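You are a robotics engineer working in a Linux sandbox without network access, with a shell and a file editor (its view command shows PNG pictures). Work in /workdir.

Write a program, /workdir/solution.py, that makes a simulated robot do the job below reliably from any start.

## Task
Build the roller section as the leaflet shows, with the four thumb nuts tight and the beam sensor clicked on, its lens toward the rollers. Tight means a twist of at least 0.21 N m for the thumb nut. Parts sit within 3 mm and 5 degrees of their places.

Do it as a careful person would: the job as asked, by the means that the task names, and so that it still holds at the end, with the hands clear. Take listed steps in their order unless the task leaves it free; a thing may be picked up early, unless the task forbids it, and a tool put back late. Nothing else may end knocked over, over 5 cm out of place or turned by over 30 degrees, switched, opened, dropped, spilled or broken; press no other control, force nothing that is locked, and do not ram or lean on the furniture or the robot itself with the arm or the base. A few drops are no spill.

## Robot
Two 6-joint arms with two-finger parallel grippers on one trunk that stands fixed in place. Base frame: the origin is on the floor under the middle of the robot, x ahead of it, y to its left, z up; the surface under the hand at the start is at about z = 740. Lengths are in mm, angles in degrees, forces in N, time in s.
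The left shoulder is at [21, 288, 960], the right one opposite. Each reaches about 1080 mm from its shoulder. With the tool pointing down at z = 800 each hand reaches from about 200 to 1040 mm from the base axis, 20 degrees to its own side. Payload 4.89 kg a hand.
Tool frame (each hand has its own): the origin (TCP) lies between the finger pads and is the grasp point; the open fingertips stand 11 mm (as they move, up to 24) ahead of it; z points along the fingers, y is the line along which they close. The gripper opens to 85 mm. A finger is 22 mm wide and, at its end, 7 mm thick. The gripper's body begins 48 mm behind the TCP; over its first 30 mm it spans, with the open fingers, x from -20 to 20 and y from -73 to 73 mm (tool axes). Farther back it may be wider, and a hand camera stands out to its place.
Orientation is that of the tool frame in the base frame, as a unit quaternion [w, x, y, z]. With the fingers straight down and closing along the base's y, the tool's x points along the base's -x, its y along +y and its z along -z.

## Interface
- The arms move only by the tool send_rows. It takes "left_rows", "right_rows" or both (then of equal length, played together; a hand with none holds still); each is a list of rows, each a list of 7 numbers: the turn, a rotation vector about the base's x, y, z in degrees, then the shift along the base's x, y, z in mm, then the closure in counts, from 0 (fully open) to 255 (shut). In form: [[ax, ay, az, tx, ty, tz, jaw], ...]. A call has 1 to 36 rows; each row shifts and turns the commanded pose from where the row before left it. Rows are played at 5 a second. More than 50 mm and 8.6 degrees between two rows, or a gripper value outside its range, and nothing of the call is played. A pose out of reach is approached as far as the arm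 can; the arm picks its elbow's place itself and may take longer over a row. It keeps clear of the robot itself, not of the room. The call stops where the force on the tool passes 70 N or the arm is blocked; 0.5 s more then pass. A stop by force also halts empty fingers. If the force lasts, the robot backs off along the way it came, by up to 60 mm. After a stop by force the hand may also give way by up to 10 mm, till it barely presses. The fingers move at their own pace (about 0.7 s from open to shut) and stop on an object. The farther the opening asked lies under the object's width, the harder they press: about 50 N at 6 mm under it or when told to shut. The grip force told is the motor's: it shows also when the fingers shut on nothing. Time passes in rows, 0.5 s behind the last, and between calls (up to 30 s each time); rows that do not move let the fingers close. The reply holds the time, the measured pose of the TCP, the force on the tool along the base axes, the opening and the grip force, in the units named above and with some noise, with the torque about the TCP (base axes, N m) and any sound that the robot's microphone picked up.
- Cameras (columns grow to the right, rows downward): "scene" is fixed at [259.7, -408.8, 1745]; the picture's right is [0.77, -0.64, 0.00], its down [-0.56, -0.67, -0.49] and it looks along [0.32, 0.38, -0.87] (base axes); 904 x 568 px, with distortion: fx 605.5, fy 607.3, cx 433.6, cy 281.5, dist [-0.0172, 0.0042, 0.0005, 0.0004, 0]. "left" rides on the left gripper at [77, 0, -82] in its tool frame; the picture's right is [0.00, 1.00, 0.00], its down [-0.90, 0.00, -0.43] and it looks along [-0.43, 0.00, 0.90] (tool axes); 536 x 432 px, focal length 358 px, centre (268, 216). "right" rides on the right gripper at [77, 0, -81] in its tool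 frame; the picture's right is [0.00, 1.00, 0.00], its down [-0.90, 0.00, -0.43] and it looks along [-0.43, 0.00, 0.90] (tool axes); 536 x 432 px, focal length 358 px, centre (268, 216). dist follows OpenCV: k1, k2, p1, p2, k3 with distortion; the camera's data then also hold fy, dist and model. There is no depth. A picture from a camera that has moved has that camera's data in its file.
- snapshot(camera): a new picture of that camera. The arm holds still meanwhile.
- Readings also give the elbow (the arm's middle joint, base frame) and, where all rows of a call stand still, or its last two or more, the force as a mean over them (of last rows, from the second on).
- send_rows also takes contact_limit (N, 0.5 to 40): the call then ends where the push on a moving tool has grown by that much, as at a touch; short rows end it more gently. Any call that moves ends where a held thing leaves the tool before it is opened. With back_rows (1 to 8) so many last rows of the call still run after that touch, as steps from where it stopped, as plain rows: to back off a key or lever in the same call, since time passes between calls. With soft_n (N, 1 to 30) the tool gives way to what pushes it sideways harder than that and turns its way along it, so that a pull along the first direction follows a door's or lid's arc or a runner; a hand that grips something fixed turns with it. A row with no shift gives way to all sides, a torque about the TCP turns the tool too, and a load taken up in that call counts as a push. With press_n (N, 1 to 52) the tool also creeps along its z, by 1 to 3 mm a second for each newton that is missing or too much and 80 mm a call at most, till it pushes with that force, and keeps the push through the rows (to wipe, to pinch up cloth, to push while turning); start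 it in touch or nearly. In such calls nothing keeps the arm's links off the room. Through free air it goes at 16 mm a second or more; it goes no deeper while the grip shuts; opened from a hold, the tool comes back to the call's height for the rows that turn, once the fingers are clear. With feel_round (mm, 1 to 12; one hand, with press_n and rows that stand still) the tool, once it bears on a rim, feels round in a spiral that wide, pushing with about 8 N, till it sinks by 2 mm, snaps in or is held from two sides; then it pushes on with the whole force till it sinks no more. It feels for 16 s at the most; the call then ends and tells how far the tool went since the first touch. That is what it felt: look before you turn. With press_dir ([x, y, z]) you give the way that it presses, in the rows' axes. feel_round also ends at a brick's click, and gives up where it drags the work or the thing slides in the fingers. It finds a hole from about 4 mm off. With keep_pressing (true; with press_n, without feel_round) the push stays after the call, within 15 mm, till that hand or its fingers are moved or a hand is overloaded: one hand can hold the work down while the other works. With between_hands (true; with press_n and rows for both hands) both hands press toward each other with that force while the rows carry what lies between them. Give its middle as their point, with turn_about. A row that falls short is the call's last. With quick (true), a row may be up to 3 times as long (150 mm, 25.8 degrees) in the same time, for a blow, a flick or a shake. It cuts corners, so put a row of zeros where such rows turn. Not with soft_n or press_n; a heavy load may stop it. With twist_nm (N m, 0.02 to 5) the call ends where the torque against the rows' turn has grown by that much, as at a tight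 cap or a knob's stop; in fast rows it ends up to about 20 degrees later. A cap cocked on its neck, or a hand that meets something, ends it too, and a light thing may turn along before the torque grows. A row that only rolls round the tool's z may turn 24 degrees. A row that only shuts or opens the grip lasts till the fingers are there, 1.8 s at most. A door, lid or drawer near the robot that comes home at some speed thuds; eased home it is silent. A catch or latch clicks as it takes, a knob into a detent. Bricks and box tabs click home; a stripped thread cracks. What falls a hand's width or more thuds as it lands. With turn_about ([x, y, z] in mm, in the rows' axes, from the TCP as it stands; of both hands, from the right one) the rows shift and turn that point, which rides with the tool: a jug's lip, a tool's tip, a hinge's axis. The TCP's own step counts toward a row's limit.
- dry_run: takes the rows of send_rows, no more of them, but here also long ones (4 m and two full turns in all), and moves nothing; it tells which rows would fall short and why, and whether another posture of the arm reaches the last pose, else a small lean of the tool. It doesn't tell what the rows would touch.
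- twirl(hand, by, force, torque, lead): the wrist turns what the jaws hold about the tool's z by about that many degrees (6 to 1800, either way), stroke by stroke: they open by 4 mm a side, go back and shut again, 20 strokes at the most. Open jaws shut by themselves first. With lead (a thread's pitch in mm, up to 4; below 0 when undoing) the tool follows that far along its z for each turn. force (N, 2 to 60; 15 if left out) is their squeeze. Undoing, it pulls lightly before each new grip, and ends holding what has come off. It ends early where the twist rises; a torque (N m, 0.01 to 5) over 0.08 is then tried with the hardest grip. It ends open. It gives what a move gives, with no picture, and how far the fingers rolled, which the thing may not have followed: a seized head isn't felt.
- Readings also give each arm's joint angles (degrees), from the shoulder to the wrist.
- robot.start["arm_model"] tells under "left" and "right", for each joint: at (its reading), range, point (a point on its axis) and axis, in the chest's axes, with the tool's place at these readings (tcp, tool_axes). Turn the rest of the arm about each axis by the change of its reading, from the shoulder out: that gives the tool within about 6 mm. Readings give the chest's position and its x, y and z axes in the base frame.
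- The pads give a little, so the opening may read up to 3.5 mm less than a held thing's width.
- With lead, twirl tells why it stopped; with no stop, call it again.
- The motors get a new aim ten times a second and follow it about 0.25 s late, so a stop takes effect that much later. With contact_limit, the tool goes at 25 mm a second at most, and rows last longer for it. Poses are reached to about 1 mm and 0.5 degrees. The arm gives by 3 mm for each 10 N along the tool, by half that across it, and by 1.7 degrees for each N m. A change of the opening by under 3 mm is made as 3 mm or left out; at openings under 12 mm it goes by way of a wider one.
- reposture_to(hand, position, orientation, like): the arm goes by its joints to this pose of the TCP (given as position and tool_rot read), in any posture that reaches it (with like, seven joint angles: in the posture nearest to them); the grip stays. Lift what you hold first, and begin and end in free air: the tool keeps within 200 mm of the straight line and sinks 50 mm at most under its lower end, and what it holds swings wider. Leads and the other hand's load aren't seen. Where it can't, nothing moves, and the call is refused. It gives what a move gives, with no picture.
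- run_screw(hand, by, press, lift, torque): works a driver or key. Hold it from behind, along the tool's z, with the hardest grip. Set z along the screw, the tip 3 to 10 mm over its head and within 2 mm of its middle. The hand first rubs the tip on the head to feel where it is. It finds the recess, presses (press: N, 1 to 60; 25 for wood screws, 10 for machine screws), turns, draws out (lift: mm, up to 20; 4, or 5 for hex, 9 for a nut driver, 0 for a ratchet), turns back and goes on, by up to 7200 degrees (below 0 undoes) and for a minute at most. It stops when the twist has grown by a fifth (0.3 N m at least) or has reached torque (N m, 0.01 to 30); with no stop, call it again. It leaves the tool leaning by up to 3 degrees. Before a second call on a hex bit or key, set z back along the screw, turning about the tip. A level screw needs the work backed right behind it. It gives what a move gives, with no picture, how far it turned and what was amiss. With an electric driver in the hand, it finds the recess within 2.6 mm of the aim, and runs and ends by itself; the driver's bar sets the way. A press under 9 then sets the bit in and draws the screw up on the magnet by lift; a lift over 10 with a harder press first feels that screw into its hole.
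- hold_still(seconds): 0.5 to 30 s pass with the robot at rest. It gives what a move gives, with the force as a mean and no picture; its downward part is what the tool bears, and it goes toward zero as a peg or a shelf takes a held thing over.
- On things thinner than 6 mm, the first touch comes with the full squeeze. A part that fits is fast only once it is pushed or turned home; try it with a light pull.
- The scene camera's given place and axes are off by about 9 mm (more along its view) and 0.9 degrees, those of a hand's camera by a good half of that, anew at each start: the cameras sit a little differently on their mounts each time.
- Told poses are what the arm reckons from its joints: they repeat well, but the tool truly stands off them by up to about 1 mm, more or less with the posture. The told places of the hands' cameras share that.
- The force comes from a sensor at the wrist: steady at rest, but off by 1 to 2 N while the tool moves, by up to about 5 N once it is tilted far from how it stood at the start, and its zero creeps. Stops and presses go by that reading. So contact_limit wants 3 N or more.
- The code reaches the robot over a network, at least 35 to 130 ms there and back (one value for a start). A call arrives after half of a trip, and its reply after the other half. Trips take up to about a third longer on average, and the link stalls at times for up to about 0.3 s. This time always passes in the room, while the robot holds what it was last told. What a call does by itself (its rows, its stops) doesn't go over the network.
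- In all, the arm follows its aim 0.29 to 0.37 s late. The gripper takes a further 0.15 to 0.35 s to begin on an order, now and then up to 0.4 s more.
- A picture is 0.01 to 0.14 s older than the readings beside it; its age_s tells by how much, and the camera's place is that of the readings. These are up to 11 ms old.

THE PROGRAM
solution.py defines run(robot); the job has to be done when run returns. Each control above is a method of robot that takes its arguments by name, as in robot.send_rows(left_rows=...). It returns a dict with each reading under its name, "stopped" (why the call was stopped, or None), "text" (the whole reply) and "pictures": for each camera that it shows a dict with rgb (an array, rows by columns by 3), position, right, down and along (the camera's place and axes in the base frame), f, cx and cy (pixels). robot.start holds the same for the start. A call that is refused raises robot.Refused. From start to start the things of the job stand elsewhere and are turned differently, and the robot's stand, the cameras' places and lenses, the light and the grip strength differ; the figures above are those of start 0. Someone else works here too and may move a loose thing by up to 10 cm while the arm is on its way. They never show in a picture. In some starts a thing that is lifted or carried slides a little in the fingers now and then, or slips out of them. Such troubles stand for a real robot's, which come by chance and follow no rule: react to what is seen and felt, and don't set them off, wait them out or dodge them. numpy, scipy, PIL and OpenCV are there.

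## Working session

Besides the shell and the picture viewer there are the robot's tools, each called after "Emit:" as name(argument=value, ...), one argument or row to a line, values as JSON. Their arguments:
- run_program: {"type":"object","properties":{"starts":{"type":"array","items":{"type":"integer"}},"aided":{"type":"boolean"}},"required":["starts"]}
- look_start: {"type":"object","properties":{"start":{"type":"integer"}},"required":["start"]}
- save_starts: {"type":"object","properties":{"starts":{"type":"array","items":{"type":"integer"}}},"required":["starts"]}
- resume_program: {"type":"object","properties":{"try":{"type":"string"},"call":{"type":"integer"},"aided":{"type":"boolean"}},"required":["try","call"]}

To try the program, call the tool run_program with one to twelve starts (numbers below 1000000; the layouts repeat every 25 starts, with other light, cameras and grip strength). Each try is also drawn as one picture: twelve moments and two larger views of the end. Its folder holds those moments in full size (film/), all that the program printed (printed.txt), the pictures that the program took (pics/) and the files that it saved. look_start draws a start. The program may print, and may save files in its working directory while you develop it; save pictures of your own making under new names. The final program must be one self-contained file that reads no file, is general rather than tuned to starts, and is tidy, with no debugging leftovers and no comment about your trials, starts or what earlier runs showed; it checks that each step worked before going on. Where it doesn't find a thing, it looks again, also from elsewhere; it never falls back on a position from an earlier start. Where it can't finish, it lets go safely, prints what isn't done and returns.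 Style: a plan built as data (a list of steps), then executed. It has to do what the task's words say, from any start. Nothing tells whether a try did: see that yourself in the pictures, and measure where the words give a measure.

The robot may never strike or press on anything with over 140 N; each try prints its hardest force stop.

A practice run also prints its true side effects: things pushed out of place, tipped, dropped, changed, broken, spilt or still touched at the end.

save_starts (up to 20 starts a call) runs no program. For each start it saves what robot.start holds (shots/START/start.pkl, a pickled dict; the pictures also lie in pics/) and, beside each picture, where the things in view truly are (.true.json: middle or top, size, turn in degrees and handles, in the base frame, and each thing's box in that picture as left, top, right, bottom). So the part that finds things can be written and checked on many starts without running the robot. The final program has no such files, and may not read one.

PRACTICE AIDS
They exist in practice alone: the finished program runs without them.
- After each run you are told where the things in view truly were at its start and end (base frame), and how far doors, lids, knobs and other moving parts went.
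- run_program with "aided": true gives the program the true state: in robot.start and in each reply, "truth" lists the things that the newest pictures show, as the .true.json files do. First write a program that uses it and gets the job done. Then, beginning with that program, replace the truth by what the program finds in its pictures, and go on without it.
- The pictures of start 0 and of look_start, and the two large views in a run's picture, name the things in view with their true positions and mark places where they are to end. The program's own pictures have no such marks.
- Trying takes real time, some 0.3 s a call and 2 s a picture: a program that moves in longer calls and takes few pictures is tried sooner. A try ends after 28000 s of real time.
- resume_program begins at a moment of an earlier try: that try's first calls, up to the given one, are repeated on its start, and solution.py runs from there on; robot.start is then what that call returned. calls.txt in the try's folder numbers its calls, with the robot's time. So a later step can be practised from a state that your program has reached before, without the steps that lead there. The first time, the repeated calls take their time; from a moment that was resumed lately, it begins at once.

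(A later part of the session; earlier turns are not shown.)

```bash
cd /workdir/dev; cat src/40_hand.py src/50_plan.py
```

```text
# ------------------------------------------------------------------------------------ the arms

MOUNT = pose(np.array([[0, -0.90262, -0.43043], [1, 0, 0], [0, -0.43043, 0.90262]]), (77, 0, -82))
DOWN = pose(np.diag([-1.0, 1.0, -1.0]))
HAND_LENGTH, WRIST_LENGTH, ARM_OFFSET, FULL_STRETCH = 242.0, 100.0, 134.0, 816.0
ARM_STIFFNESS = 2.0
Posture = namedtuple('Posture', 'stretch roll bend joints')


def pointing(at, yaw=0.0, pitch=0.0):
    """A tool pose with the fingers down, leaning by pitch toward the heading yaw."""
    return flat(*at, yaw) @ turn(Y, -pitch) @ DOWN


class Trouble(Exception):
    """Something did not work out as it should."""


class Link:
    """The robot and its newest readings."""

    def __init__(self, robot):
        self.robot, self.readings, self.sounds = robot, robot.start, ''

    def call(self, control, **arguments):
        try:
            reply = getattr(self.robot, control)(**arguments)
        except self.robot.Refused as refusal:
            raise Trouble(f'{control} was refused: {refusal}') from refusal
        if control != 'snapshot':
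            self.readings = reply
        self.sounds += ''.join(line for line in reply['text'].splitlines() if line.startswith('heard'))
        return reply


class Hand:
    """One arm with its gripper and camera."""

    def __init__(self, link, name):
        self.link, self.name = link, name
        self.side = 1 if name == 'left' else -1
        self.base = np.add(link.readings['chest position'], link.robot.start['arm_model'][name]['point'][0])
        self.mount, self.jaw, self.failed_at = MOUNT.copy(), 0, []

    def reading(self, what):
        return np.array(self.link.readings[f'{self.name}_{what}'], float)

    @property
    def tool(self):
        w, x, y, z = self.reading('tool_rot')
        return pose(Rotation.from_quat([x, y, z, w]).as_matrix(), self.reading('position'))

    @property
    def width(self):
        return float(self.reading('grip_width'))

    @property
    def load(self):
        """The upward force on the tool, and the torque that would pivot a part between the pads."""
        return np.array([self.reading('contact_force')[2], self.reading('ft_torque') @ self.tool[:3, 1]])

    def posture(self, tool):
        """How far the arm is stretched at a tool pose, how its wrist is rolled and bent, and where that is."""
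        wrist = tool[:3, 3] - HAND_LENGTH * tool[:3, 2] - self.base
        aside = math.asin(min(1.0, ARM_OFFSET / math.hypot(*wrist[:2])))
        bearing = math.atan2(wrist[1], wrist[0]) + self.side * aside
        cos, sin = math.cos(bearing), math.sin(bearing)
        ahead, across = np.array([cos, sin, 0]), np.array([-sin, cos, 0])
        link = unit(ahead * -tool[2, 2] + Z * (ahead @ tool[:3, 2]))
        end = wrist - WRIST_LENGTH * link
        roll = heading((-link @ tool[:3, 0], -link @ tool[:3, 1]))
        joints = self.base + np.array([wrist, end, end + self.side * ARM_OFFSET * across])
        return Posture(math.hypot(end @ ahead, end[2]), roll, math.degrees(math.asin(across @ tool[:3, 2])), joints)

    def strain(self, tool):
        """A cost that grows toward the limits of the arm, and is infinite beyond them."""
        stretch, roll, bend, _ = self.posture(tool)
        crossing = -self.side * tool[1, 3]
        if not (230 < stretch <= FULL_STRETCH and abs(roll) < 170 and abs(bend) < 62 and crossing < 260):
            return math.inf
        return float(np.interp(stretch, (780, 806, 816), (0, 1.3, 6))) + 0.004 * abs(roll) + 0.004 * max(0, crossing + 100)

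    def reluctance(self, tool):
        """A cost for poses like those at which the hand has failed before."""
        return 5 * sum(np.abs(tool - other)[:3, 3].max() < 8 and np.abs(tool - other)[:3, :3].max() < 0.12
                       for other in self.failed_at)

    def pulled_in(self, tool, spare=2.0):
        """The pose, shifted toward the arm's base as far as is needed to reach it."""
        inward = unit((self.base - tool[:3, 3] + HAND_LENGTH * tool[:3, 2]) * (1, 1, 0))
        for _ in range(3):
            tool = moved(tool, inward * 1.1 * max(0.0, self.posture(tool).stretch - FULL_STRETCH + spare))
        return tool

    def looking_at(self, target, distance, yaw, pitch=0.0):
        """The tool pose at which the camera has the target in the middle of its picture."""
        tool = pointing((0, 0, 0), yaw, pitch)
        return moved(tool, target - apply(tool @ self.mount, distance * Z))

    def way_to(self, goal):
        """Poses on a straight line to the goal, turning so that the wrist does not roll past its stop."""
        start, ways = self.tool, []
        shortest = (heading(goal[:3, 1]) - heading(start[:3, 1]) + 180) % 360 - 180
        for spin in (shortest, shortest - math.copysign(360, shortest)):
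            lean = turn_vector(inverse(turn(Z, spin) @ start) @ goal)
            line = goal[:3, 3] - start[:3, 3]
            count = math.ceil(max(np.linalg.norm(line) / 40, (abs(spin) + np.linalg.norm(lean)) / 7.5, 1))
            ways.append([pose((turn(Z, t * spin) @ start @ turn(lean, t))[:3, :3], start[:3, 3] + t * line)
                         for t in np.linspace(0, 1, count + 1)])
        return min(ways, key=lambda way: np.abs(np.diff([self.posture(tool).roll for tool in way])).sum() + len(way))

    def send(self, rows, **options):
        """Plays rows of turns and shifts. Gives the reason if they were stopped."""
        rows = [[*map(float, row), self.jaw] for row in rows]
        for first in range(0, len(rows), 36):
            stopped = self.link.call('send_rows', **{f'{self.name}_rows': rows[first:first + 36]}, **options)['stopped']
            if stopped:
                return stopped
        return None

    def rows_through(self, goals, step=45.0, turn_step=8.0):
        rows, start = [], self.tool
        for goal in goals:
            change = np.r_[turn_vector(goal @ inverse(start)), goal[:3, 3] - start[:3, 3]]
            count = math.ceil(max(np.linalg.norm(change[:3]) / turn_step, np.linalg.norm(change[3:]) / step, 0.01))
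            rows += [change / count] * count
            start = goal
        return rows

    def go(self, *goals, step=45.0, rest=0, **options):
        return self.send(self.rows_through(goals, step) + [np.zeros(6)] * rest, **options)

    def upright_way(self, start, height):
        """Poses straight above or below a pose up to a height, as far as the arm reaches them."""
        rises = np.linspace(0, height - start[2, 3], 2 + int(abs(height - start[2, 3]) / 25))
        return [self.pulled_in(moved(start, rise * Z), 0.0) for rise in rises[1:]]

    def settle(self, goal, points, tolerance):
        """Brings points that ride with the tool to where they are at the goal. Gives the largest miss.

        The arm makes no small steps, so each correction goes by way of a pose a little higher.
        """
        for attempt in range(5):
            misses = (apply(goal, points) - apply(self.tool, points))[:, :2]
            worst = np.linalg.norm(misses, axis=1).max()
            if worst < tolerance * (1 + 0.35 * attempt) or attempt == 4:
                return worst
            aim = goal
            if np.abs(turn_vector(goal @ inverse(self.tool))).max() < 0.3:
                aim = moved(self.tool, np.r_[misses.mean(0), goal[2, 3] - self.tool[2, 3]])
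            self.go(moved(aim, 4 * Z), aim, rest=1)

    def rise(self, height):
        self.go(*self.upright_way(self.tool, self.tool[2, 3] + height), rest=1)

    def lower(self, level, touch, beyond=0.0, rest=1):
        """Goes down to a level, and a little beyond, unless something is touched. Gives how far it fell short."""
        self.go(moved(self.tool, (level - beyond - self.tool[2, 3]) * Z), step=4, rest=rest, contact_limit=touch)
        return self.tool[2, 3] - level

    def press(self, force, **options):
        """Pushes down with a force, then takes the push off again."""
        free = self.load[0]
        self.send([np.zeros(6)] * 8, press_n=force, press_dir=[0, 0, -1], **options)
        self.go(moved(self.tool, max(0.0, self.load[0] - free) / ARM_STIFFNESS * Z))

    def set_opening(self, width):
        self.jaw = int(round(np.clip(255 * (1 - width / 85.3), 0, 255)))

    def grip(self, width):
        self.set_opening(width)
        self.send([np.zeros(6)])

    def snap(self):
        picture = self.link.call('snapshot', camera=self.name)['pictures'][self.name]
        axes = Rotation.from_matrix(np.stack([picture[k] for k in ('right', 'down', 'along')], 1)).as_matrix()
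        return View(picture, pose(axes @ MOUNT[:3, :3].T, self.reading('position')), self.width, self)


# ------------------------------------------------------------------------------------ room for the gripper

def spaced(low, high, step):
    return np.linspace(low, high, math.ceil((high - low) / step) + 1)


def skin(x, y, z, step):
    """Points all over the surface of a box."""
    points = np.array(list(itertools.product(*(spaced(*span, step) for span in (x, y, z)))))
    return points[((points == points.min(0)) | (points == points.max(0))).any(1)]


# How thick a finger and its links are, by the height above its tip.
FINGER = ((0, 7.5), (10, 7.5), (10.4, 13.7), (35, 13.7), (41, 21), (47, 31), (56, 32), (67, 39), (80, 44), (96, 50))


@lru_cache
def finger_points(width, opening):
    """Points around the room that the fingers and their links sweep as they shut from an opening to a width."""
    layers, inner = [], opening / 2
    for rise in (*np.arange(0, 54, 3.5), *range(56, 103, 6)):
        outer = min(inner + np.interp(rise, *zip(*FINGER)), 73)
        half, z = 11 if rise < 36 else 14, tip_lead(width) - rise
        ring = np.array(list(itertools.product(spaced(-half, half, 3), spaced(width / 2, outer, 3), [z])))
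        layers.append(ring[(np.abs(ring[:, 0]) == half) | (ring[:, 1] == outer) | (rise == 0)])
        if rise > 36:
            layers.append([(x, y, z) for x in (-20, 20) for y in spaced(width / 2, inner + 13, 4)])
    points = np.vstack(layers)
    return np.vstack([points, points * (1, -1, 1)])


BODY_POINTS = np.vstack([skin((-20, 20), (-25, 25), (-78, -48), 9), skin((20, 70), (-15, 15), (-135, -105), 9),
                         apply(MOUNT, skin((-22, 22), (-22, 22), (-35, 2), 8))]
                        + [np.c_[circle((0, 0), 45, 24), np.full(24, z)] for z in range(-186, -77, 12)])
WRIST_RADIUS = 65


class Room:
    """How high things stand within an area, with margins of several sizes around them."""

    def __init__(self, bodies, area, margins=(6.0, 3.5, 2.0, 1.0), cell=1.0):
        self.corner, self.cell = area[0], cell
        heights = np.zeros(((area[1] - area[0]) / cell).astype(int), np.float32)
        for body in bodies:
            body.draw_top(heights, self.corner, cell)
        self.maps = []
        for margin in margins:
            span = np.arange(-int(margin / cell), int(margin / cell) + 1) * cell
            disk = (np.hypot(span, span[:, None]) <= margin + 0.3).astype(np.uint8)
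            self.maps.append(np.maximum(cv2.dilate(heights, disk) + 0.6 * margin, TABLE + 0.5))
        self.wide = cv2.dilate(self.maps[0], np.ones((int(1.6 * WRIST_RADIUS / cell),) * 2, np.uint8)) + WRIST_RADIUS

    def overlap(self, points, heights):
        """By how much the points would have to rise to clear a map."""
        cells = ((points[:, :2] - self.corner) / self.cell).round().astype(int)
        return (heights.take(np.ravel_multi_index(cells.T, heights.shape, 'clip')) - points[:, 2]).max()

    def arm_overlap(self, hand, tool):
        return max(self.overlap(apply(tool, BODY_POINTS), self.maps[0]), self.overlap(hand.posture(tool).joints, self.wide))

    def tightness(self, points):
        """A cost that grows as the points come near to things."""
        return next((cost for cost, heights in zip((0, 1, 3, 8), self.maps) if self.overlap(points, heights) < 0), math.inf)


def around(point, reach):
    return point[:2] + np.array([[-reach], [reach]])


# ------------------------------------------------------------------------------------ grasps
# A grasp is the tool's pose in the axes of the part. A twin is a turn that leaves the part as it is
# or, in taking it, one by which it tips into the pads as they shut. Costs tell how awkward each is.

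Grasp = namedtuple('Grasp', 'tool width cost taken put')


def pinch(point, pitch, dip, width):
    """The tool pose aimed at a point, with the fingers' lowest corner dip under that."""
    lean = math.radians(pitch)
    return pointing(point, 0, pitch) @ shift(z=(dip - 11 * abs(math.sin(lean))) / math.cos(lean) - tip_lead(width))


def twins(rolls=(), level=0.0):
    """A long part turned end for end, and rolled either way about a line along it."""
    return [(turn(Z, yaw) @ shift(z=level) @ turn(X, roll) @ shift(z=-level), 0.2 * abs(roll))
            for roll in (0, *rolls, *np.negative(rolls)) for yaw in (0, 180)]


def lengthwise(width, level, dips, offsets, landmark, taken=twins(), put=twins()):
    """Grasps across a long part, best near its middle and with a landmark of it in the camera's view."""
    grasps, pitches = [], (0, 12, 24, 32, 40, 48, -15, -28, -36, -44, -52)
    for (dip, dip_per_degree, cost), along, pitch in itertools.product(dips, offsets, pitches):
        tool = pinch((-along, 0, level), pitch, dip + dip_per_degree * abs(pitch), width)
        _, down, ahead = apply(inverse(tool @ MOUNT), (-landmark, 0, level))
        unseen = ramp(-heading((ahead, down)), 24, 33)
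        cost += 0.03 * abs(along) + 5 * unseen + (0.05 if pitch > 0 else -0.09) * pitch
        grasps.append(Grasp(tool, width, cost, taken, put))
    return grasps


def nut_grasps():
    flats = [(turn(Z, 45 * i), 0) for i in range(8)]
    return [Grasp(pinch((0, 0, 2), pitch, 6 + 0.045 * pitch, 25.9), 25.9, 0.08 * pitch, flats, flats)
            for pitch in (0, 10, 19, 28, 35)]


def sensor_grasps():
    """Grasps across each pair of faces, from all round."""
    grasps = []
    for faces, width, cost in ((shift(), 25.9, 0), (turn(Z, 90), 22.0, 1), (turn(X, 90), 40.0, 2)):
        for side, lean, yaw in itertools.product((0, 90, 180, 270), (0, 12, -12, 24, -24, 35, -35, 45), (0, 180)):
            axes = faces @ turn(Y, side + lean) @ pointing((0, 0, 0), yaw)
            skews = [(axes @ turn(axis, angle) @ inverse(axes), 0.25 * abs(angle))
                     for axis, angle in ((X, 0), (X, 15), (X, -15), (Z, 15), (Z, -15))]
            grasps += [Grasp(axes @ shift(z=-back), width, cost + extra, skews, skews[:1]) for back, extra in ((21.5, 0), (27, 4))]
    return grasps


@lru_cache
def grasps_of(kind):
    """The grasps of a kind of part at which neither the palm nor the camera meets it, the cheapest first."""
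    rolling = twins((9, 16, 22))
    nudging = [(twin @ shift(y=aside), cost + 4) for twin, cost in twins((9,)) for aside in (-3, 3)]
    roller = lengthwise(24.5, 0, ((5.5, 0.1, 0), (3.0, 0.08, 3)), range(-60, 65, 10), 88, rolling + nudging, rolling)
    grasps = {
        'lane roller': roller,
        'brake roller': roller,
        'keeper bar': lengthwise(15.8, 0, ((2.3, 0, 0),), range(-3, 82, 7), STUD_X),
        'guide rail': lengthwise(15.8, 7, ((6.5, 0.12, 0),), range(-3, 82, 7), STUD_X),
        'thumb nut': nut_grasps(),
        'end stop': lengthwise(18.0, 17, ((10, 0.1, 0), (3, 0.1, 2)), range(-60, 65, 12), 85, twins((8, 15, 22, 29, 35), 17)),
        'beam sensor': sensor_grasps(),
    }[kind]
    return sorted((grasp for grasp in grasps if SHAPES[kind].depth(apply(grasp.tool, BODY_POINTS), 8).max() < -5),
                  key=lambda grasp: grasp.cost)


# A hold is a way for a hand to have a part at one place: which twin of its pose is meant, and how
# wide the fingers stand before they shut or after they let go. Gaps beside the part come with costs.
Hold = namedtuple('Hold', 'cost twin opening')
TAKING_GAPS, PUTTING_GAPS = ((8.0, 0), (5.5, 0.5), (3.5, 2), (2.2, 5)), ((5.5, 0), (3.5, 0.2), (2.2, 0.6))


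def best_hold(hand, grasp, at, room, taking, most_tilt=58):
    best = Hold(math.inf, None, None)
    gaps = TAKING_GAPS if taking else PUTTING_GAPS
    for twin, cost in grasp.taken if taking else grasp.put:
        tool = at @ twin @ grasp.tool
        if cost >= best.cost or -tool[2, 2] < math.cos(math.radians(most_tilt)):
            continue
        cost += hand.strain(tool) + 3 * (1 + tool[2, 2]) + hand.reluctance(tool)
        if cost >= best.cost or hand.posture(moved(tool, 25 * Z)).stretch > FULL_STRETCH + 1:
            continue
        if room.arm_overlap(hand, tool) > 0:
            continue
        for gap, penalty in reversed(gaps):
            opening = round(grasp.width + 2 * gap + 22 * abs(tool[2, 1]))
            total = cost + penalty + room.tightness(apply(tool, finger_points(grasp.width, opening))) * (1 if taking else 0.4)
            if total == math.inf:
                break
            if total < best.cost:
                best = Hold(total, twin, opening)
    return best


# ------------------------------------------------------------------------------------ planning

Move = namedtuple('Move', 'cost part hand grasp pick goal place')
STAGE_STANCES = {'beam sensor': [shift(z=20), shift(z=11) @ turn(Y, 90)]}
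EXTRA_MOVE = 12.0


class Planner:
    """Finds moves that bring parts to their seats among the given bodies.

    An offer tells, for a hand and a grasp, the cost of the best goal, that goal and the hold there.
    """

    def __init__(self, hands, bodies, top):
        self.hands, self.bodies, self.top = hands, bodies, top

    def without(self, body):
        return Planner(self.hands, [other for other in self.bodies if other is not body], self.top)

    @cached_property
    def room(self):
        return Room(self.bodies, BENCH)

    def offer(self, kind, goals, most_tilt=58):
        """The offer of some goals, which come as pairs of a cost and a pose."""
        goals = sorted(goals, key=lambda entry: entry[0])

        @lru_cache(None)
        def best_goal(hand, i):
            best = (math.inf, None, None)
            for cost, goal in itertools.takewhile(lambda entry: entry[0] < best[0], goals):
                hold = best_hold(hand, grasps_of(kind)[i], goal, self.room, False, most_tilt)
                if cost + hold.cost < best[0]:
                    best = (cost + hold.cost, goal, hold)
            return best
        return best_goal

    def best_move(self, part, offer, best=None):
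        """The cheapest move of a part that is not among the bodies, unless the best so far is cheaper."""
        for (i, grasp), hand in itertools.product(enumerate(grasps_of(part.kind)), self.hands):
            cost = grasp.cost + 30 * max(0.0, BELIEVED + 0.05 - part.trust)
            if best and cost + 1.5 > best.cost:
                break
            pick = best_hold(hand, grasp, part.pose, self.room, True)
            if cost + pick.cost < (best.cost if best else math.inf):
                onward, goal, place = offer(hand, i)
                if place:
                    cost += pick.cost + onward + np.linalg.norm(goal[:3, 3] - part.at) / 300
                    best = cheapest([best, Move(cost, part, hand, grasp, pick, goal, place)])
        return best

    def stages(self, kind):
        """Poses in which a part of the kind can be put down on free parts of the bench, left, middle and right."""
        bare = self.top * (self.room.maps[0][::COARSE_CELL, ::COARSE_CELL] < TABLE + 1)
        free = COARSE_CELL * cv2.distanceTransform(bare, cv2.DIST_L2, 3)
        x, y = BENCH[0][:, None, None] + COARSE_CELL * np.indices(free.shape)
        poses = []
        for rest, yaw in itertools.product(STAGE_STANCES.get(kind, [shift(z=-SHAPES[kind].low[2])]),
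                                           range(0, 360 if kind == 'beam sensor' else 180, 45)):
            model = Body(kind, turn(Z, yaw) @ rest)
            half = int(model.radius / COARSE_CELL) + 1
            footprint = covered([model], (2 * half + 1,) * 2, around(model.at, half * COARSE_CELL), COARSE_CELL)
            clear = cv2.erode(free, footprint.astype(np.uint8), borderValue=0)
            merit = np.minimum(clear, 60) - 0.2 * np.maximum(x - 800, 0) - 0.04 * np.abs(y)
            for zone in (y > 200, np.abs(y) <= 200, y < -200):
                best = np.unravel_index(np.where(zone, merit, -np.inf).argmax(), merit.shape)
                if clear[best] > 15:
                    poses.append(flat(x[best], y[best], TABLE, yaw) @ rest)
        return poses

    def seat_offer(self, kind, seat):
        return self.offer(kind, [(0, seat)], 26 if kind == 'beam sensor' else 58)

    def staged_offer(self, kind, offer):
        """The offer to put a part down where the given offer can be taken up next."""
        moves = (self.best_move(Body(kind, at), offer) for at in self.stages(kind))
        return self.offer(kind, [(move.cost + EXTRA_MOVE, move.part.pose) for move in moves if move])

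    def first_move(self, parts, seat, later=None):
        """The first of at most three moves that bring one of the parts to the seat.

        With later, the planner for the time when the seat is ready, it is a move to a free spot.
        """
        kind, onward, best = parts[0].kind, later or self, None
        offer = onward.seat_offer(kind, seat)
        for extra in range(3):
            offer = onward.staged_offer(kind, offer) if extra else offer
            for part in parts if extra or not later else ():
                best = self.without(part).best_move(part, offer, best)
            if best and best.cost < EXTRA_MOVE * (extra + 1.5):
                break
        return best

    def clearing_move(self, parts, seat, best):
        """A move that takes a loose part out of the way of one of the parts, unless the best so far is cheaper."""
        offer = self.seat_offer(parts[0].kind, seat)
        for part in parts:
            for other in near(part, self.bodies, 0):
                planner = self.without(other)
                then = planner.without(part).best_move(part, offer) if other.loose and other not in parts else None
                if then and not (best and best.cost < then.cost + EXTRA_MOVE):
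                    aside = [(then.cost + EXTRA_MOVE / 2, at) for at in self.stages(other.kind)]
                    best = planner.best_move(other, self.offer(other.kind, aside), best)
        return best

    def next_move(self, parts, seat):
        best = self.first_move(parts, seat)
        return best if best and best.pick.cost < 8 else self.clearing_move(parts, seat, best)


def cheapest(moves):
    return min(filter(None, moves), key=lambda move: move.cost, default=None)
```

```bash
cd /workdir/dev; cat src/60_cell.py src/70_work.py
```

```text
# ------------------------------------------------------------------------------------ the work cell

# Places of the left hand for looking over the bench, as x, y, z and pitch; the right hand's are mirrored.
PARKED = (450, 480, 1100)
FAR_LOOKS = ((*PARKED, 0), (740, 480, 1090, 0), (880, 330, 1040, 10), (720, 130, 1070, 0), (470, 130, 1100, 0))
NEAR_LOOKS = tuple((x, y, z, pitch) for x, z, pitch, ys in ((570, 960, -8, (90, 300, 510)), (740, 970, -8, (510, 300, 90)),
                                                           (900, 970, 0, (90, 300, 510))) for y in ys)


class Cell:
    """The two hands, what is known to stand on the bench, and how the hands get about over it."""

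    def __init__(self, robot):
        link = Link(robot)
        self.hands = [Hand(link, 'left'), Hand(link, 'right')]
        self.frame, self.others, self.seats, self.top = None, [], {}, None

    @property
    def bodies(self):
        return [self.frame, *self.others] if self.frame else []

    def loose(self, kind):
        return [body for body in self.others if body.kind == kind and body.loose]

    def planner(self, coming=()):
        return Planner(self.hands, [*self.bodies, *coming], self.top)

    def seat(self, part):
        """Notes that the part now belongs to the frame."""
        part.loose, self.seats[part] = False, inverse(self.frame.pose) @ part.pose

    def move_frame(self, to):
        self.frame.pose = to
        for body, seat in self.seats.items():
            body.pose = to @ seat

    def travel(self, hand, goal, load=None):
        """Takes a hand, and what it carries, up over everything on the way and down to a pose."""
        room = Room([body for body in self.bodies if body is not load], BENCH, (22.0,), 4.0)
        points = [finger_points(0, round(hand.width)), BODY_POINTS]
        if load:
            points.append(apply(inverse(hand.tool) @ load.pose, np.vstack([load.shape.corners, load.shape.dots[::3, :3]])))
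        points, way = np.vstack(points), hand.way_to(goal)
        heights = np.maximum(room.maps[0], TABLE + 55)
        level = max(tool[2, 3] + room.overlap(apply(tool, points), heights) for tool in way)
        across = [hand.pulled_in(moved(tool, max(0.0, level - tool[2, 3]) * Z)) for tool in way]
        up = hand.upright_way(way[0], level) if level > way[0][2, 3] else []
        down = hand.upright_way(goal, level)[-2::-1] + [goal] if level > goal[2, 3] else []
        stopped = hand.go(*up, *across[1:], *down, rest=2)
        if stopped:
            raise Trouble(f'the {hand.name} hand was stopped on its way: {stopped}')

    def park(self, hand):
        goal = pointing(np.multiply(PARKED, (1, hand.side, 1)))
        if np.abs(hand.tool - goal).max() > 5:
            self.travel(hand, goal)

    def use(self, hand):
        """Leaves the bench to one hand."""
        self.park(next(other for other in self.hands if other is not hand))

    def look(self, hand, tools):
        self.use(hand)
        hand.set_opening(85)
        views = []
        for tool in tools:
            self.travel(hand, hand.pulled_in(tool, 8.0))
            views.append(hand.snap())
        return views

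    def sweep(self, places):
        return [view for hand in self.hands
                for view in self.look(hand, [pointing((x, y * hand.side, z), 0, pitch) for x, y, z, pitch in places])]

    def look_at(self, point, yaws, distance=250.0, pitch=10.0):
        """Pictures of a point from those of some directions that the nearer hand can manage."""
        hand = self.hands[int(point[1] < 0)]
        tools = [hand.looking_at(point, distance, yaw, pitch) for yaw in yaws]
        return self.look(hand, [tool for tool in tools if hand.strain(hand.pulled_in(tool, 8.0)) < math.inf
                                and hand.posture(tool).stretch < FULL_STRETCH + 60])

    def find_frame(self, views):
        for place in spot(views, 'frame', [], BENCH):
            return Body('frame', place)
        raise Trouble('the frame is not to be seen')

    def calibrate_cameras(self, views):
        """Finds the frame, and from it how each camera sits. Gives the pictures taken for that."""
        rough, taken, poses = self.find_frame(views), [], []
        self.frame = rough
        for hand in self.hands:
            target = np.r_[rough.at[:2], TABLE + 40] + (0, 50 * hand.side, 0)
            own = self.look(hand, [hand.looking_at(target - (back, 0, 0), 290, yaw * hand.side, pitch)
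                                   for yaw, pitch, back in ((0, 0, 0), (75, -10, 40), (-75, 20, 40))])
            taken += own
            own = [view for view in views if view.hand is hand][-2:] + own
            frame = Body('frame', poses[0] if poses else rough.pose)
            calibrate(hand, own, frame)
            frame.pose = right_way_round(frame, own)
            calibrate(hand, own, frame)
            if belief(frame, own) < BELIEVED:
                raise Trouble('the frame does not match the pictures')
            poses.append(frame.pose)
        self.frame.pose = nudged(poses[0], offset(*poses) / 2)
        return taken

    def follow_frame(self, views):
        """Finds the frame again, wherever it stands now."""
        frame = Body('frame', self.frame.pose)
        fit(frame, best_views(frame, views, 4), LYING, list(self.seats))
        if belief(frame, best_views(frame, views, 4), list(self.seats)) < BELIEVED:
            frame = self.find_frame(views)
            if frame.pose[:3, 0] @ self.frame.pose[:3, 0] < 0:
                frame.pose = frame.pose @ turn(Z, 180)
            fit(frame, best_views(frame, views, 4), LYING, (), BY_COLOUR + FINE)
        self.move_frame(frame.pose)

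    def find_all(self, views, least):
        """Finds everything that does not sit in the frame. Gives the kinds of parts that are short."""
        known = [self.frame, *self.seats]

        def missing(kind):
            return SEARCH[kind].count - sum(body.kind == kind for body in known)

        for threshold, kinds in ((BELIEVED, SEARCH), (least, PARTS)):
            for kind in filter(missing, kinds):
                known += find(views, kind, missing(kind), known, threshold)
        self.others = known[1:]
        for sensor in self.loose('beam sensor'):
            orient(sensor, views)
        return list(filter(missing, PARTS))

    def survey(self):
        """Looks over the whole bench, and again from nearer if a part does not show."""
        views = self.sweep(FAR_LOOKS)
        if self.top is None:
            views += self.calibrate_cameras(views)
        else:
            self.follow_frame(views)
        if self.find_all(views, BELIEVED):
            views += self.sweep(NEAR_LOOKS)
            self.find_all(views, LIKELY)
        self.top = bench_top(views, self.others)


# ------------------------------------------------------------------------------------ handling parts

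# How a part goes into its seat: from how high, how far aside it has to be for the camera to see the seat,
# how true its ends have to be, the height at which they enter, the force that ends the way down, and how
# far above its seat it then rests.
Entry = namedtuple('Entry', 'hover peek tolerance mouth touch rest')
ENTRIES = {
    'lane roller': Entry(30, 0, 0.8, 13, 8, 0),
    'brake roller': Entry(30, 0, 0.8, 13, 8, 0),
    'keeper bar': Entry(58, 28, 0.45, 48, 12, 0),
    'guide rail': Entry(50, 28, 0.45, 40, 12, 0),
    'thumb nut': Entry(36, 0, 0.4, None, 4, 5.5),
    'end stop': Entry(42, 0, 0.8, 29, 10, 0),
    'beam sensor': Entry(24, 0, 0.45, None, 5, 1.2),
}
ON_BENCH = Entry(30, 0, 3.0, None, 5, 0)
SEARCH_STEPS = ((0, 0, 0), (0, 0, 0), (0.7, 0, 0), (-0.7, 0, 0), (0, 0.7, 0), (0, -0.7, 0))
FRAME_PLAY = np.array([1, 1, 0.3, 0.05, 0.05, 0.2])
HELD_FAST, SLID = np.array([1, 0.3, 0.15, 0.1, 0.1, 0.2]), np.array([5, 0.3, 4, 0.5, 4, 0.5])
SNAG = (4.0, 0.22)


def holds(move):
    return move.hand.jaw == 255 and abs(move.hand.width - move.grasp.width) < 3


def check_grip(move):
    if not holds(move):
        raise Trouble(f'the {move.part.kind} is not between the fingers')


def unheaded(at):
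    """A pose turned about the vertical till the first of its level axes lies along x."""
    return turn(Z, -heading(at[:3, int(abs(at[2, 0]) > 0.7)])) @ at


def sight(cell, part, view):
    """Refines where a loose part lies, from a picture taken close above it."""
    others = near(part, cell.bodies, 60)
    leeway = (3, 3, 3, 0.01, 1.5, 3) if part.kind.endswith('roller') else (3, 3, 0.3, 0.1, 0.1, 10)
    fit(part, [view], in_own_axes(leeway, unheaded(part.pose)), others, rounds(Edges.by_contrast, 6, 4) + FINE)
    part.trust = belief(part, [view], others)
    if part.trust < 0.3:
        raise Trouble(f'the {part.kind} is not where it was')


def take(cell, move):
    """Looks at the part from above, grips it and lifts it. Gives up if the look calls for another grasp."""
    hand, part, grasp, pick = move.hand, move.part, move.grasp, move.pick
    cell.use(hand)
    hand.set_opening(pick.opening)
    cell.travel(hand, hand.pulled_in(moved(part.pose @ pick.twin @ grasp.tool, 65 * Z)))
    before = part.pose
    sight(cell, part, hand.snap())
    if strayed(part, before) > 2.5:
        room = Room([body for body in cell.bodies if body is not part], around(part.at, 400))
        if best_hold(hand, grasp._replace(taken=[(pick.twin, 0)]), part.pose, room, True).cost > pick.cost + 6:
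            return False
    tool = part.pose @ pick.twin @ grasp.tool
    hand.go(moved(tool, 26 * Z), rest=1)
    hand.settle(moved(tool, 26 * Z), [(0, 0, 20)], 0.6 if pick.cost > 4 else 1.5)
    if hand.lower(tool[2, 3], 6) < 2.5:
        hand.grip(0)
    if not holds(move):
        hand.failed_at.append(tool)
        hand.grip(pick.opening)
        raise Trouble(f'the fingers do not get round the {part.kind}')
    held = shift(*(inverse(hand.tool) @ tool)[:3, 3] * (1, 0, 1)) @ inverse(grasp.tool)
    hand.rise(25)
    check_grip(move)
    part.pose = hand.tool @ held
    return True


def sight_in_hand(move, view, held):
    """How the part sits in the fingers: about as before, unless the picture shows that it has slid."""
    part, fits = move.part, []
    for leeway, reaches, doubt in ((SLID if part.shape.long else HELD_FAST, (5, 4), 0), (SLID, (14, 10, 7, 5), 0.2)):
        seen = Body(part.kind, view.tool @ held)
        own = leeway if part.shape.long else in_own_axes(leeway, inverse(move.grasp.tool))
        fit(seen, [view], own, (), rounds(Edges.by_contrast, *reaches) + FINE)
        fits.append(((support(seen, [view]) or 0) + belief(seen, [view]) - doubt, seen.pose))
    part.trust, part.pose = max(fits, key=lambda entry: entry[0])
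    return inverse(view.tool) @ part.pose


def sight_frame(cell, view, held_part):
    """Refines where the frame is, as the hand over it reckons."""
    frame, covers = Body('frame', cell.frame.pose), [held_part, *cell.seats]
    fit(frame, [view], FRAME_PLAY, covers, rounds(Edges.by_contrast, 4) + FINE)
    frame.trust = support(frame, [view], covers)
    if frame.trust is not None:
        if frame.trust < 0.3:
            raise Trouble('the frame is not where it was')
        cell.move_frame(frame.pose)
    return frame.trust


def enter(hand, entry, level):
    """Lowers a held part till it rests at a level. Tells whether it got there.

    An end of a long part that snags only pivots it in the fingers, so the torque is checked at the mouth.
    """
    if entry.mouth:
        free = hand.load
        if hand.lower(level + entry.mouth - 4, entry.touch, rest=3) > 2.5 or (abs(hand.load - free) > SNAG).any():
            return False
    if hand.lower(level, entry.touch, beyond=3) > 2.5 and entry.rest:
        hand.press(6, feel_round=3)
    return hand.tool[2, 3] - level < 2.5


def put(cell, move, seat=None):
    """Carries the held part over its goal, lines it up by sight and lowers it till it rests there."""
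    hand, part = move.hand, move.part
    entry, held = ON_BENCH if seat is None else ENTRIES[part.kind], inverse(hand.tool) @ part.pose
    ends = np.outer((-0.8, 0.8), part.shape.high * X) + part.shape.low * Z
    peek = math.copysign(entry.peek, move.goal[:3, 1] @ (hand.base - move.goal[:3, 3])) * move.goal[:3, 1]

    def aim():
        return (move.goal if seat is None else cell.frame.pose @ seat) @ move.place.twin @ inverse(held)

    cell.travel(hand, moved(aim(), entry.hover * Z + peek), part)
    for aside in SEARCH_STEPS:
        check_grip(move)
        view = hand.snap()
        held = sight_in_hand(move, view, held)
        if seat is not None:
            sight_frame(cell, view, part)
        above = moved(aim(), entry.hover * Z + aside)
        if entry.peek:
            hand.go(above, rest=2)
        hand.settle(above, apply(held, ends), entry.tolerance)
        entered = enter(hand, entry, aim()[2, 3] + entry.rest)
        check_grip(move)
        if entered:
            part.pose = moved(aim() @ held, entry.rest * Z)
            return
        hand.go(above, moved(above, peek), rest=2)
        part.pose = hand.tool @ held
    hand.failed_at.append(aim())
    raise Trouble(f'the {part.kind} does not go into its place')


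def let_go(move):
    move.hand.grip(move.place.opening)
    move.hand.rise(45)


def strayed(body, before):
    """How far the body's corners are at most from where they were at another pose."""
    return np.linalg.norm(apply(body.pose, body.shape.corners) - apply(before, body.shape.corners), axis=1).max()


def lies_there(cell, part, views):
    seen, others = Body(part.kind, part.pose), near(part, cell.bodies)
    fit(seen, views, (2, 2, 1, 0.01, 0.5, 0.5), others)
    part.trust = support(seen, views, others) or 0.0
    return part.trust > 0.4 and strayed(seen, part.pose) < 3


def lay_in(cell, move):
    """Lets go and checks in a picture, and if need be in more from elsewhere, that the part stays."""
    let_go(move)
    part = move.part
    if not (lies_there(cell, part, [move.hand.snap()]) or lies_there(cell, part, cell.look_at(part.at, (-60, 0, 60)))):
        raise Trouble(f'the {part.kind} has not stayed in its place')


def click_on(cell, move):
    """Presses the sensor onto its peg, harder and harder till it snaps in."""
    link = move.hand.link
    for force in (20, 32, 44, 52, 52):
        if 'snap' not in link.sounds:
            move.hand.press(force)
    if 'snap' not in link.sounds:
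        move.hand.rise(30)
        raise Trouble('the sensor does not click on')
    move.part.pose = moved(move.part.pose, -ENTRIES[move.part.kind].rest * Z)
    lay_in(cell, move)


# ------------------------------------------------------------------------------------ tightening

SNUG, TIGHT = 0.2, 0.45
THREAD_PITCH, MOST_TURNS, NUT_OPENING = 1.0, 10, 38
Stroke = namedtuple('Stroke', 'cost hand grasp start span')


def best_stroke(cell, nut):
    """The hand, the grasp and the range of angles at which a nut on its stud is best turned."""
    room = Room([body for body in cell.bodies if body is not nut], around(nut.at, 400))
    phases, strokes = [nut.pose @ turn(Z, -22.5 * i) for i in range(16)], []
    for hand, grasp in itertools.product(cell.hands, grasps_of(nut.kind)):
        costs = np.array([best_hold(hand, grasp._replace(put=[(shift(), 0)]), at, room, False).cost for at in phases])
        rolls = np.array([hand.posture(at @ grasp.tool).roll for at in phases])
        cost = grasp.cost + np.linalg.norm(hand.tool[:3, 3] - nut.at) / 300
        for first, count in itertools.product(range(0, 16, 2), range(2, 14, 2)):
            passed = np.arange(first, first + count + 1) % 16
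            if np.abs(np.diff(rolls[passed])).max() < 90:
                strokes.append(Stroke(cost + costs[passed].max() + 10 / count, hand, grasp, phases[first], 22.5 * count))
    if cheapest(strokes).cost == math.inf:
        raise Trouble('there is no room to turn the nut')
    return cheapest(strokes)


def turn_once(stroke, axis):
    """One stroke about the vertical through a point. Gives how far it went and whether the nut is tight.

    Once the nut is snug the stroke goes on in small steps, between which the twist is read at rest.
    """
    hand = stroke.hand
    step = 22.5 if -hand.tool[2, 2] > 0.995 else 7.5

    def twist():
        return hand.reading('ft_torque')[2] + np.cross(hand.tool[:3, 3] - axis, hand.reading('contact_force'))[2] / 1000

    def spin(degrees, sink=0.0, **options):
        count = max(1, math.ceil(abs(degrees) / step))
        return hand.send([np.array([0, 0, degrees, 0, 0, -sink]) / count] * count, quick=True,
                         turn_about=[*map(float, axis - hand.tool[:3, 3])], **options)

    def angle():
        return (heading((stroke.start @ stroke.grasp.tool)[:3, 1]) - heading(hand.tool[:3, 1]) + 40) % 360 - 40

    idle, tight = twist(), False
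    hand.grip(0)
    if abs(hand.width - stroke.grasp.width) > 3:
        raise Trouble('the nut is not between the fingers')
    spin(-stroke.span, 1.5, twist_nm=SNUG)
    for _ in range(int((stroke.span - angle()) / 5)):
        spin(-5)
        if twist() - idle > TIGHT:
            tight = True
            break
    hand.grip(NUT_OPENING)
    done = angle()
    if not tight:
        spin(done)
    return done, tight


def tighten(cell, step, _):
    """Runs the nut down its stud stroke by stroke till it is tight, and checks that it is right down."""
    nut = min(cell.seats, key=lambda body: np.linalg.norm(cell.seats[body][:3, 3] - step.seat[:3, 3]))
    stroke, turns = best_stroke(cell, nut), 0.0
    hand, tool = stroke.hand, stroke.start @ stroke.grasp.tool
    height = cell.seats[nut][2, 3] - step.seat[2, 3]
    cell.use(hand)
    hand.set_opening(NUT_OPENING)
    cell.travel(hand, moved(tool, 24 * Z))
    if hand.lower(tool[2, 3] + 3, 6) > 2.5:
        raise Trouble('something is in the way at the nut')
    while turns < MOST_TURNS:
        start = moved(tool, -min(height, THREAD_PITCH * turns) * Z)
        hand.go(moved(start, 3 * Z), start, step=8, rest=1)
        done, tight = turn_once(stroke, nut.at)
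        turns += done / 360
        if tight:
            nut.pose = moved(stroke.start @ turn(Z, -done), -height * Z)
            cell.seat(nut)
            hand.rise(45)
            if not lies_there(cell, nut, [hand.snap()]):
                raise Trouble('the nut jams before it is right down')
            return
    raise Trouble('the nut does not get tight')
```

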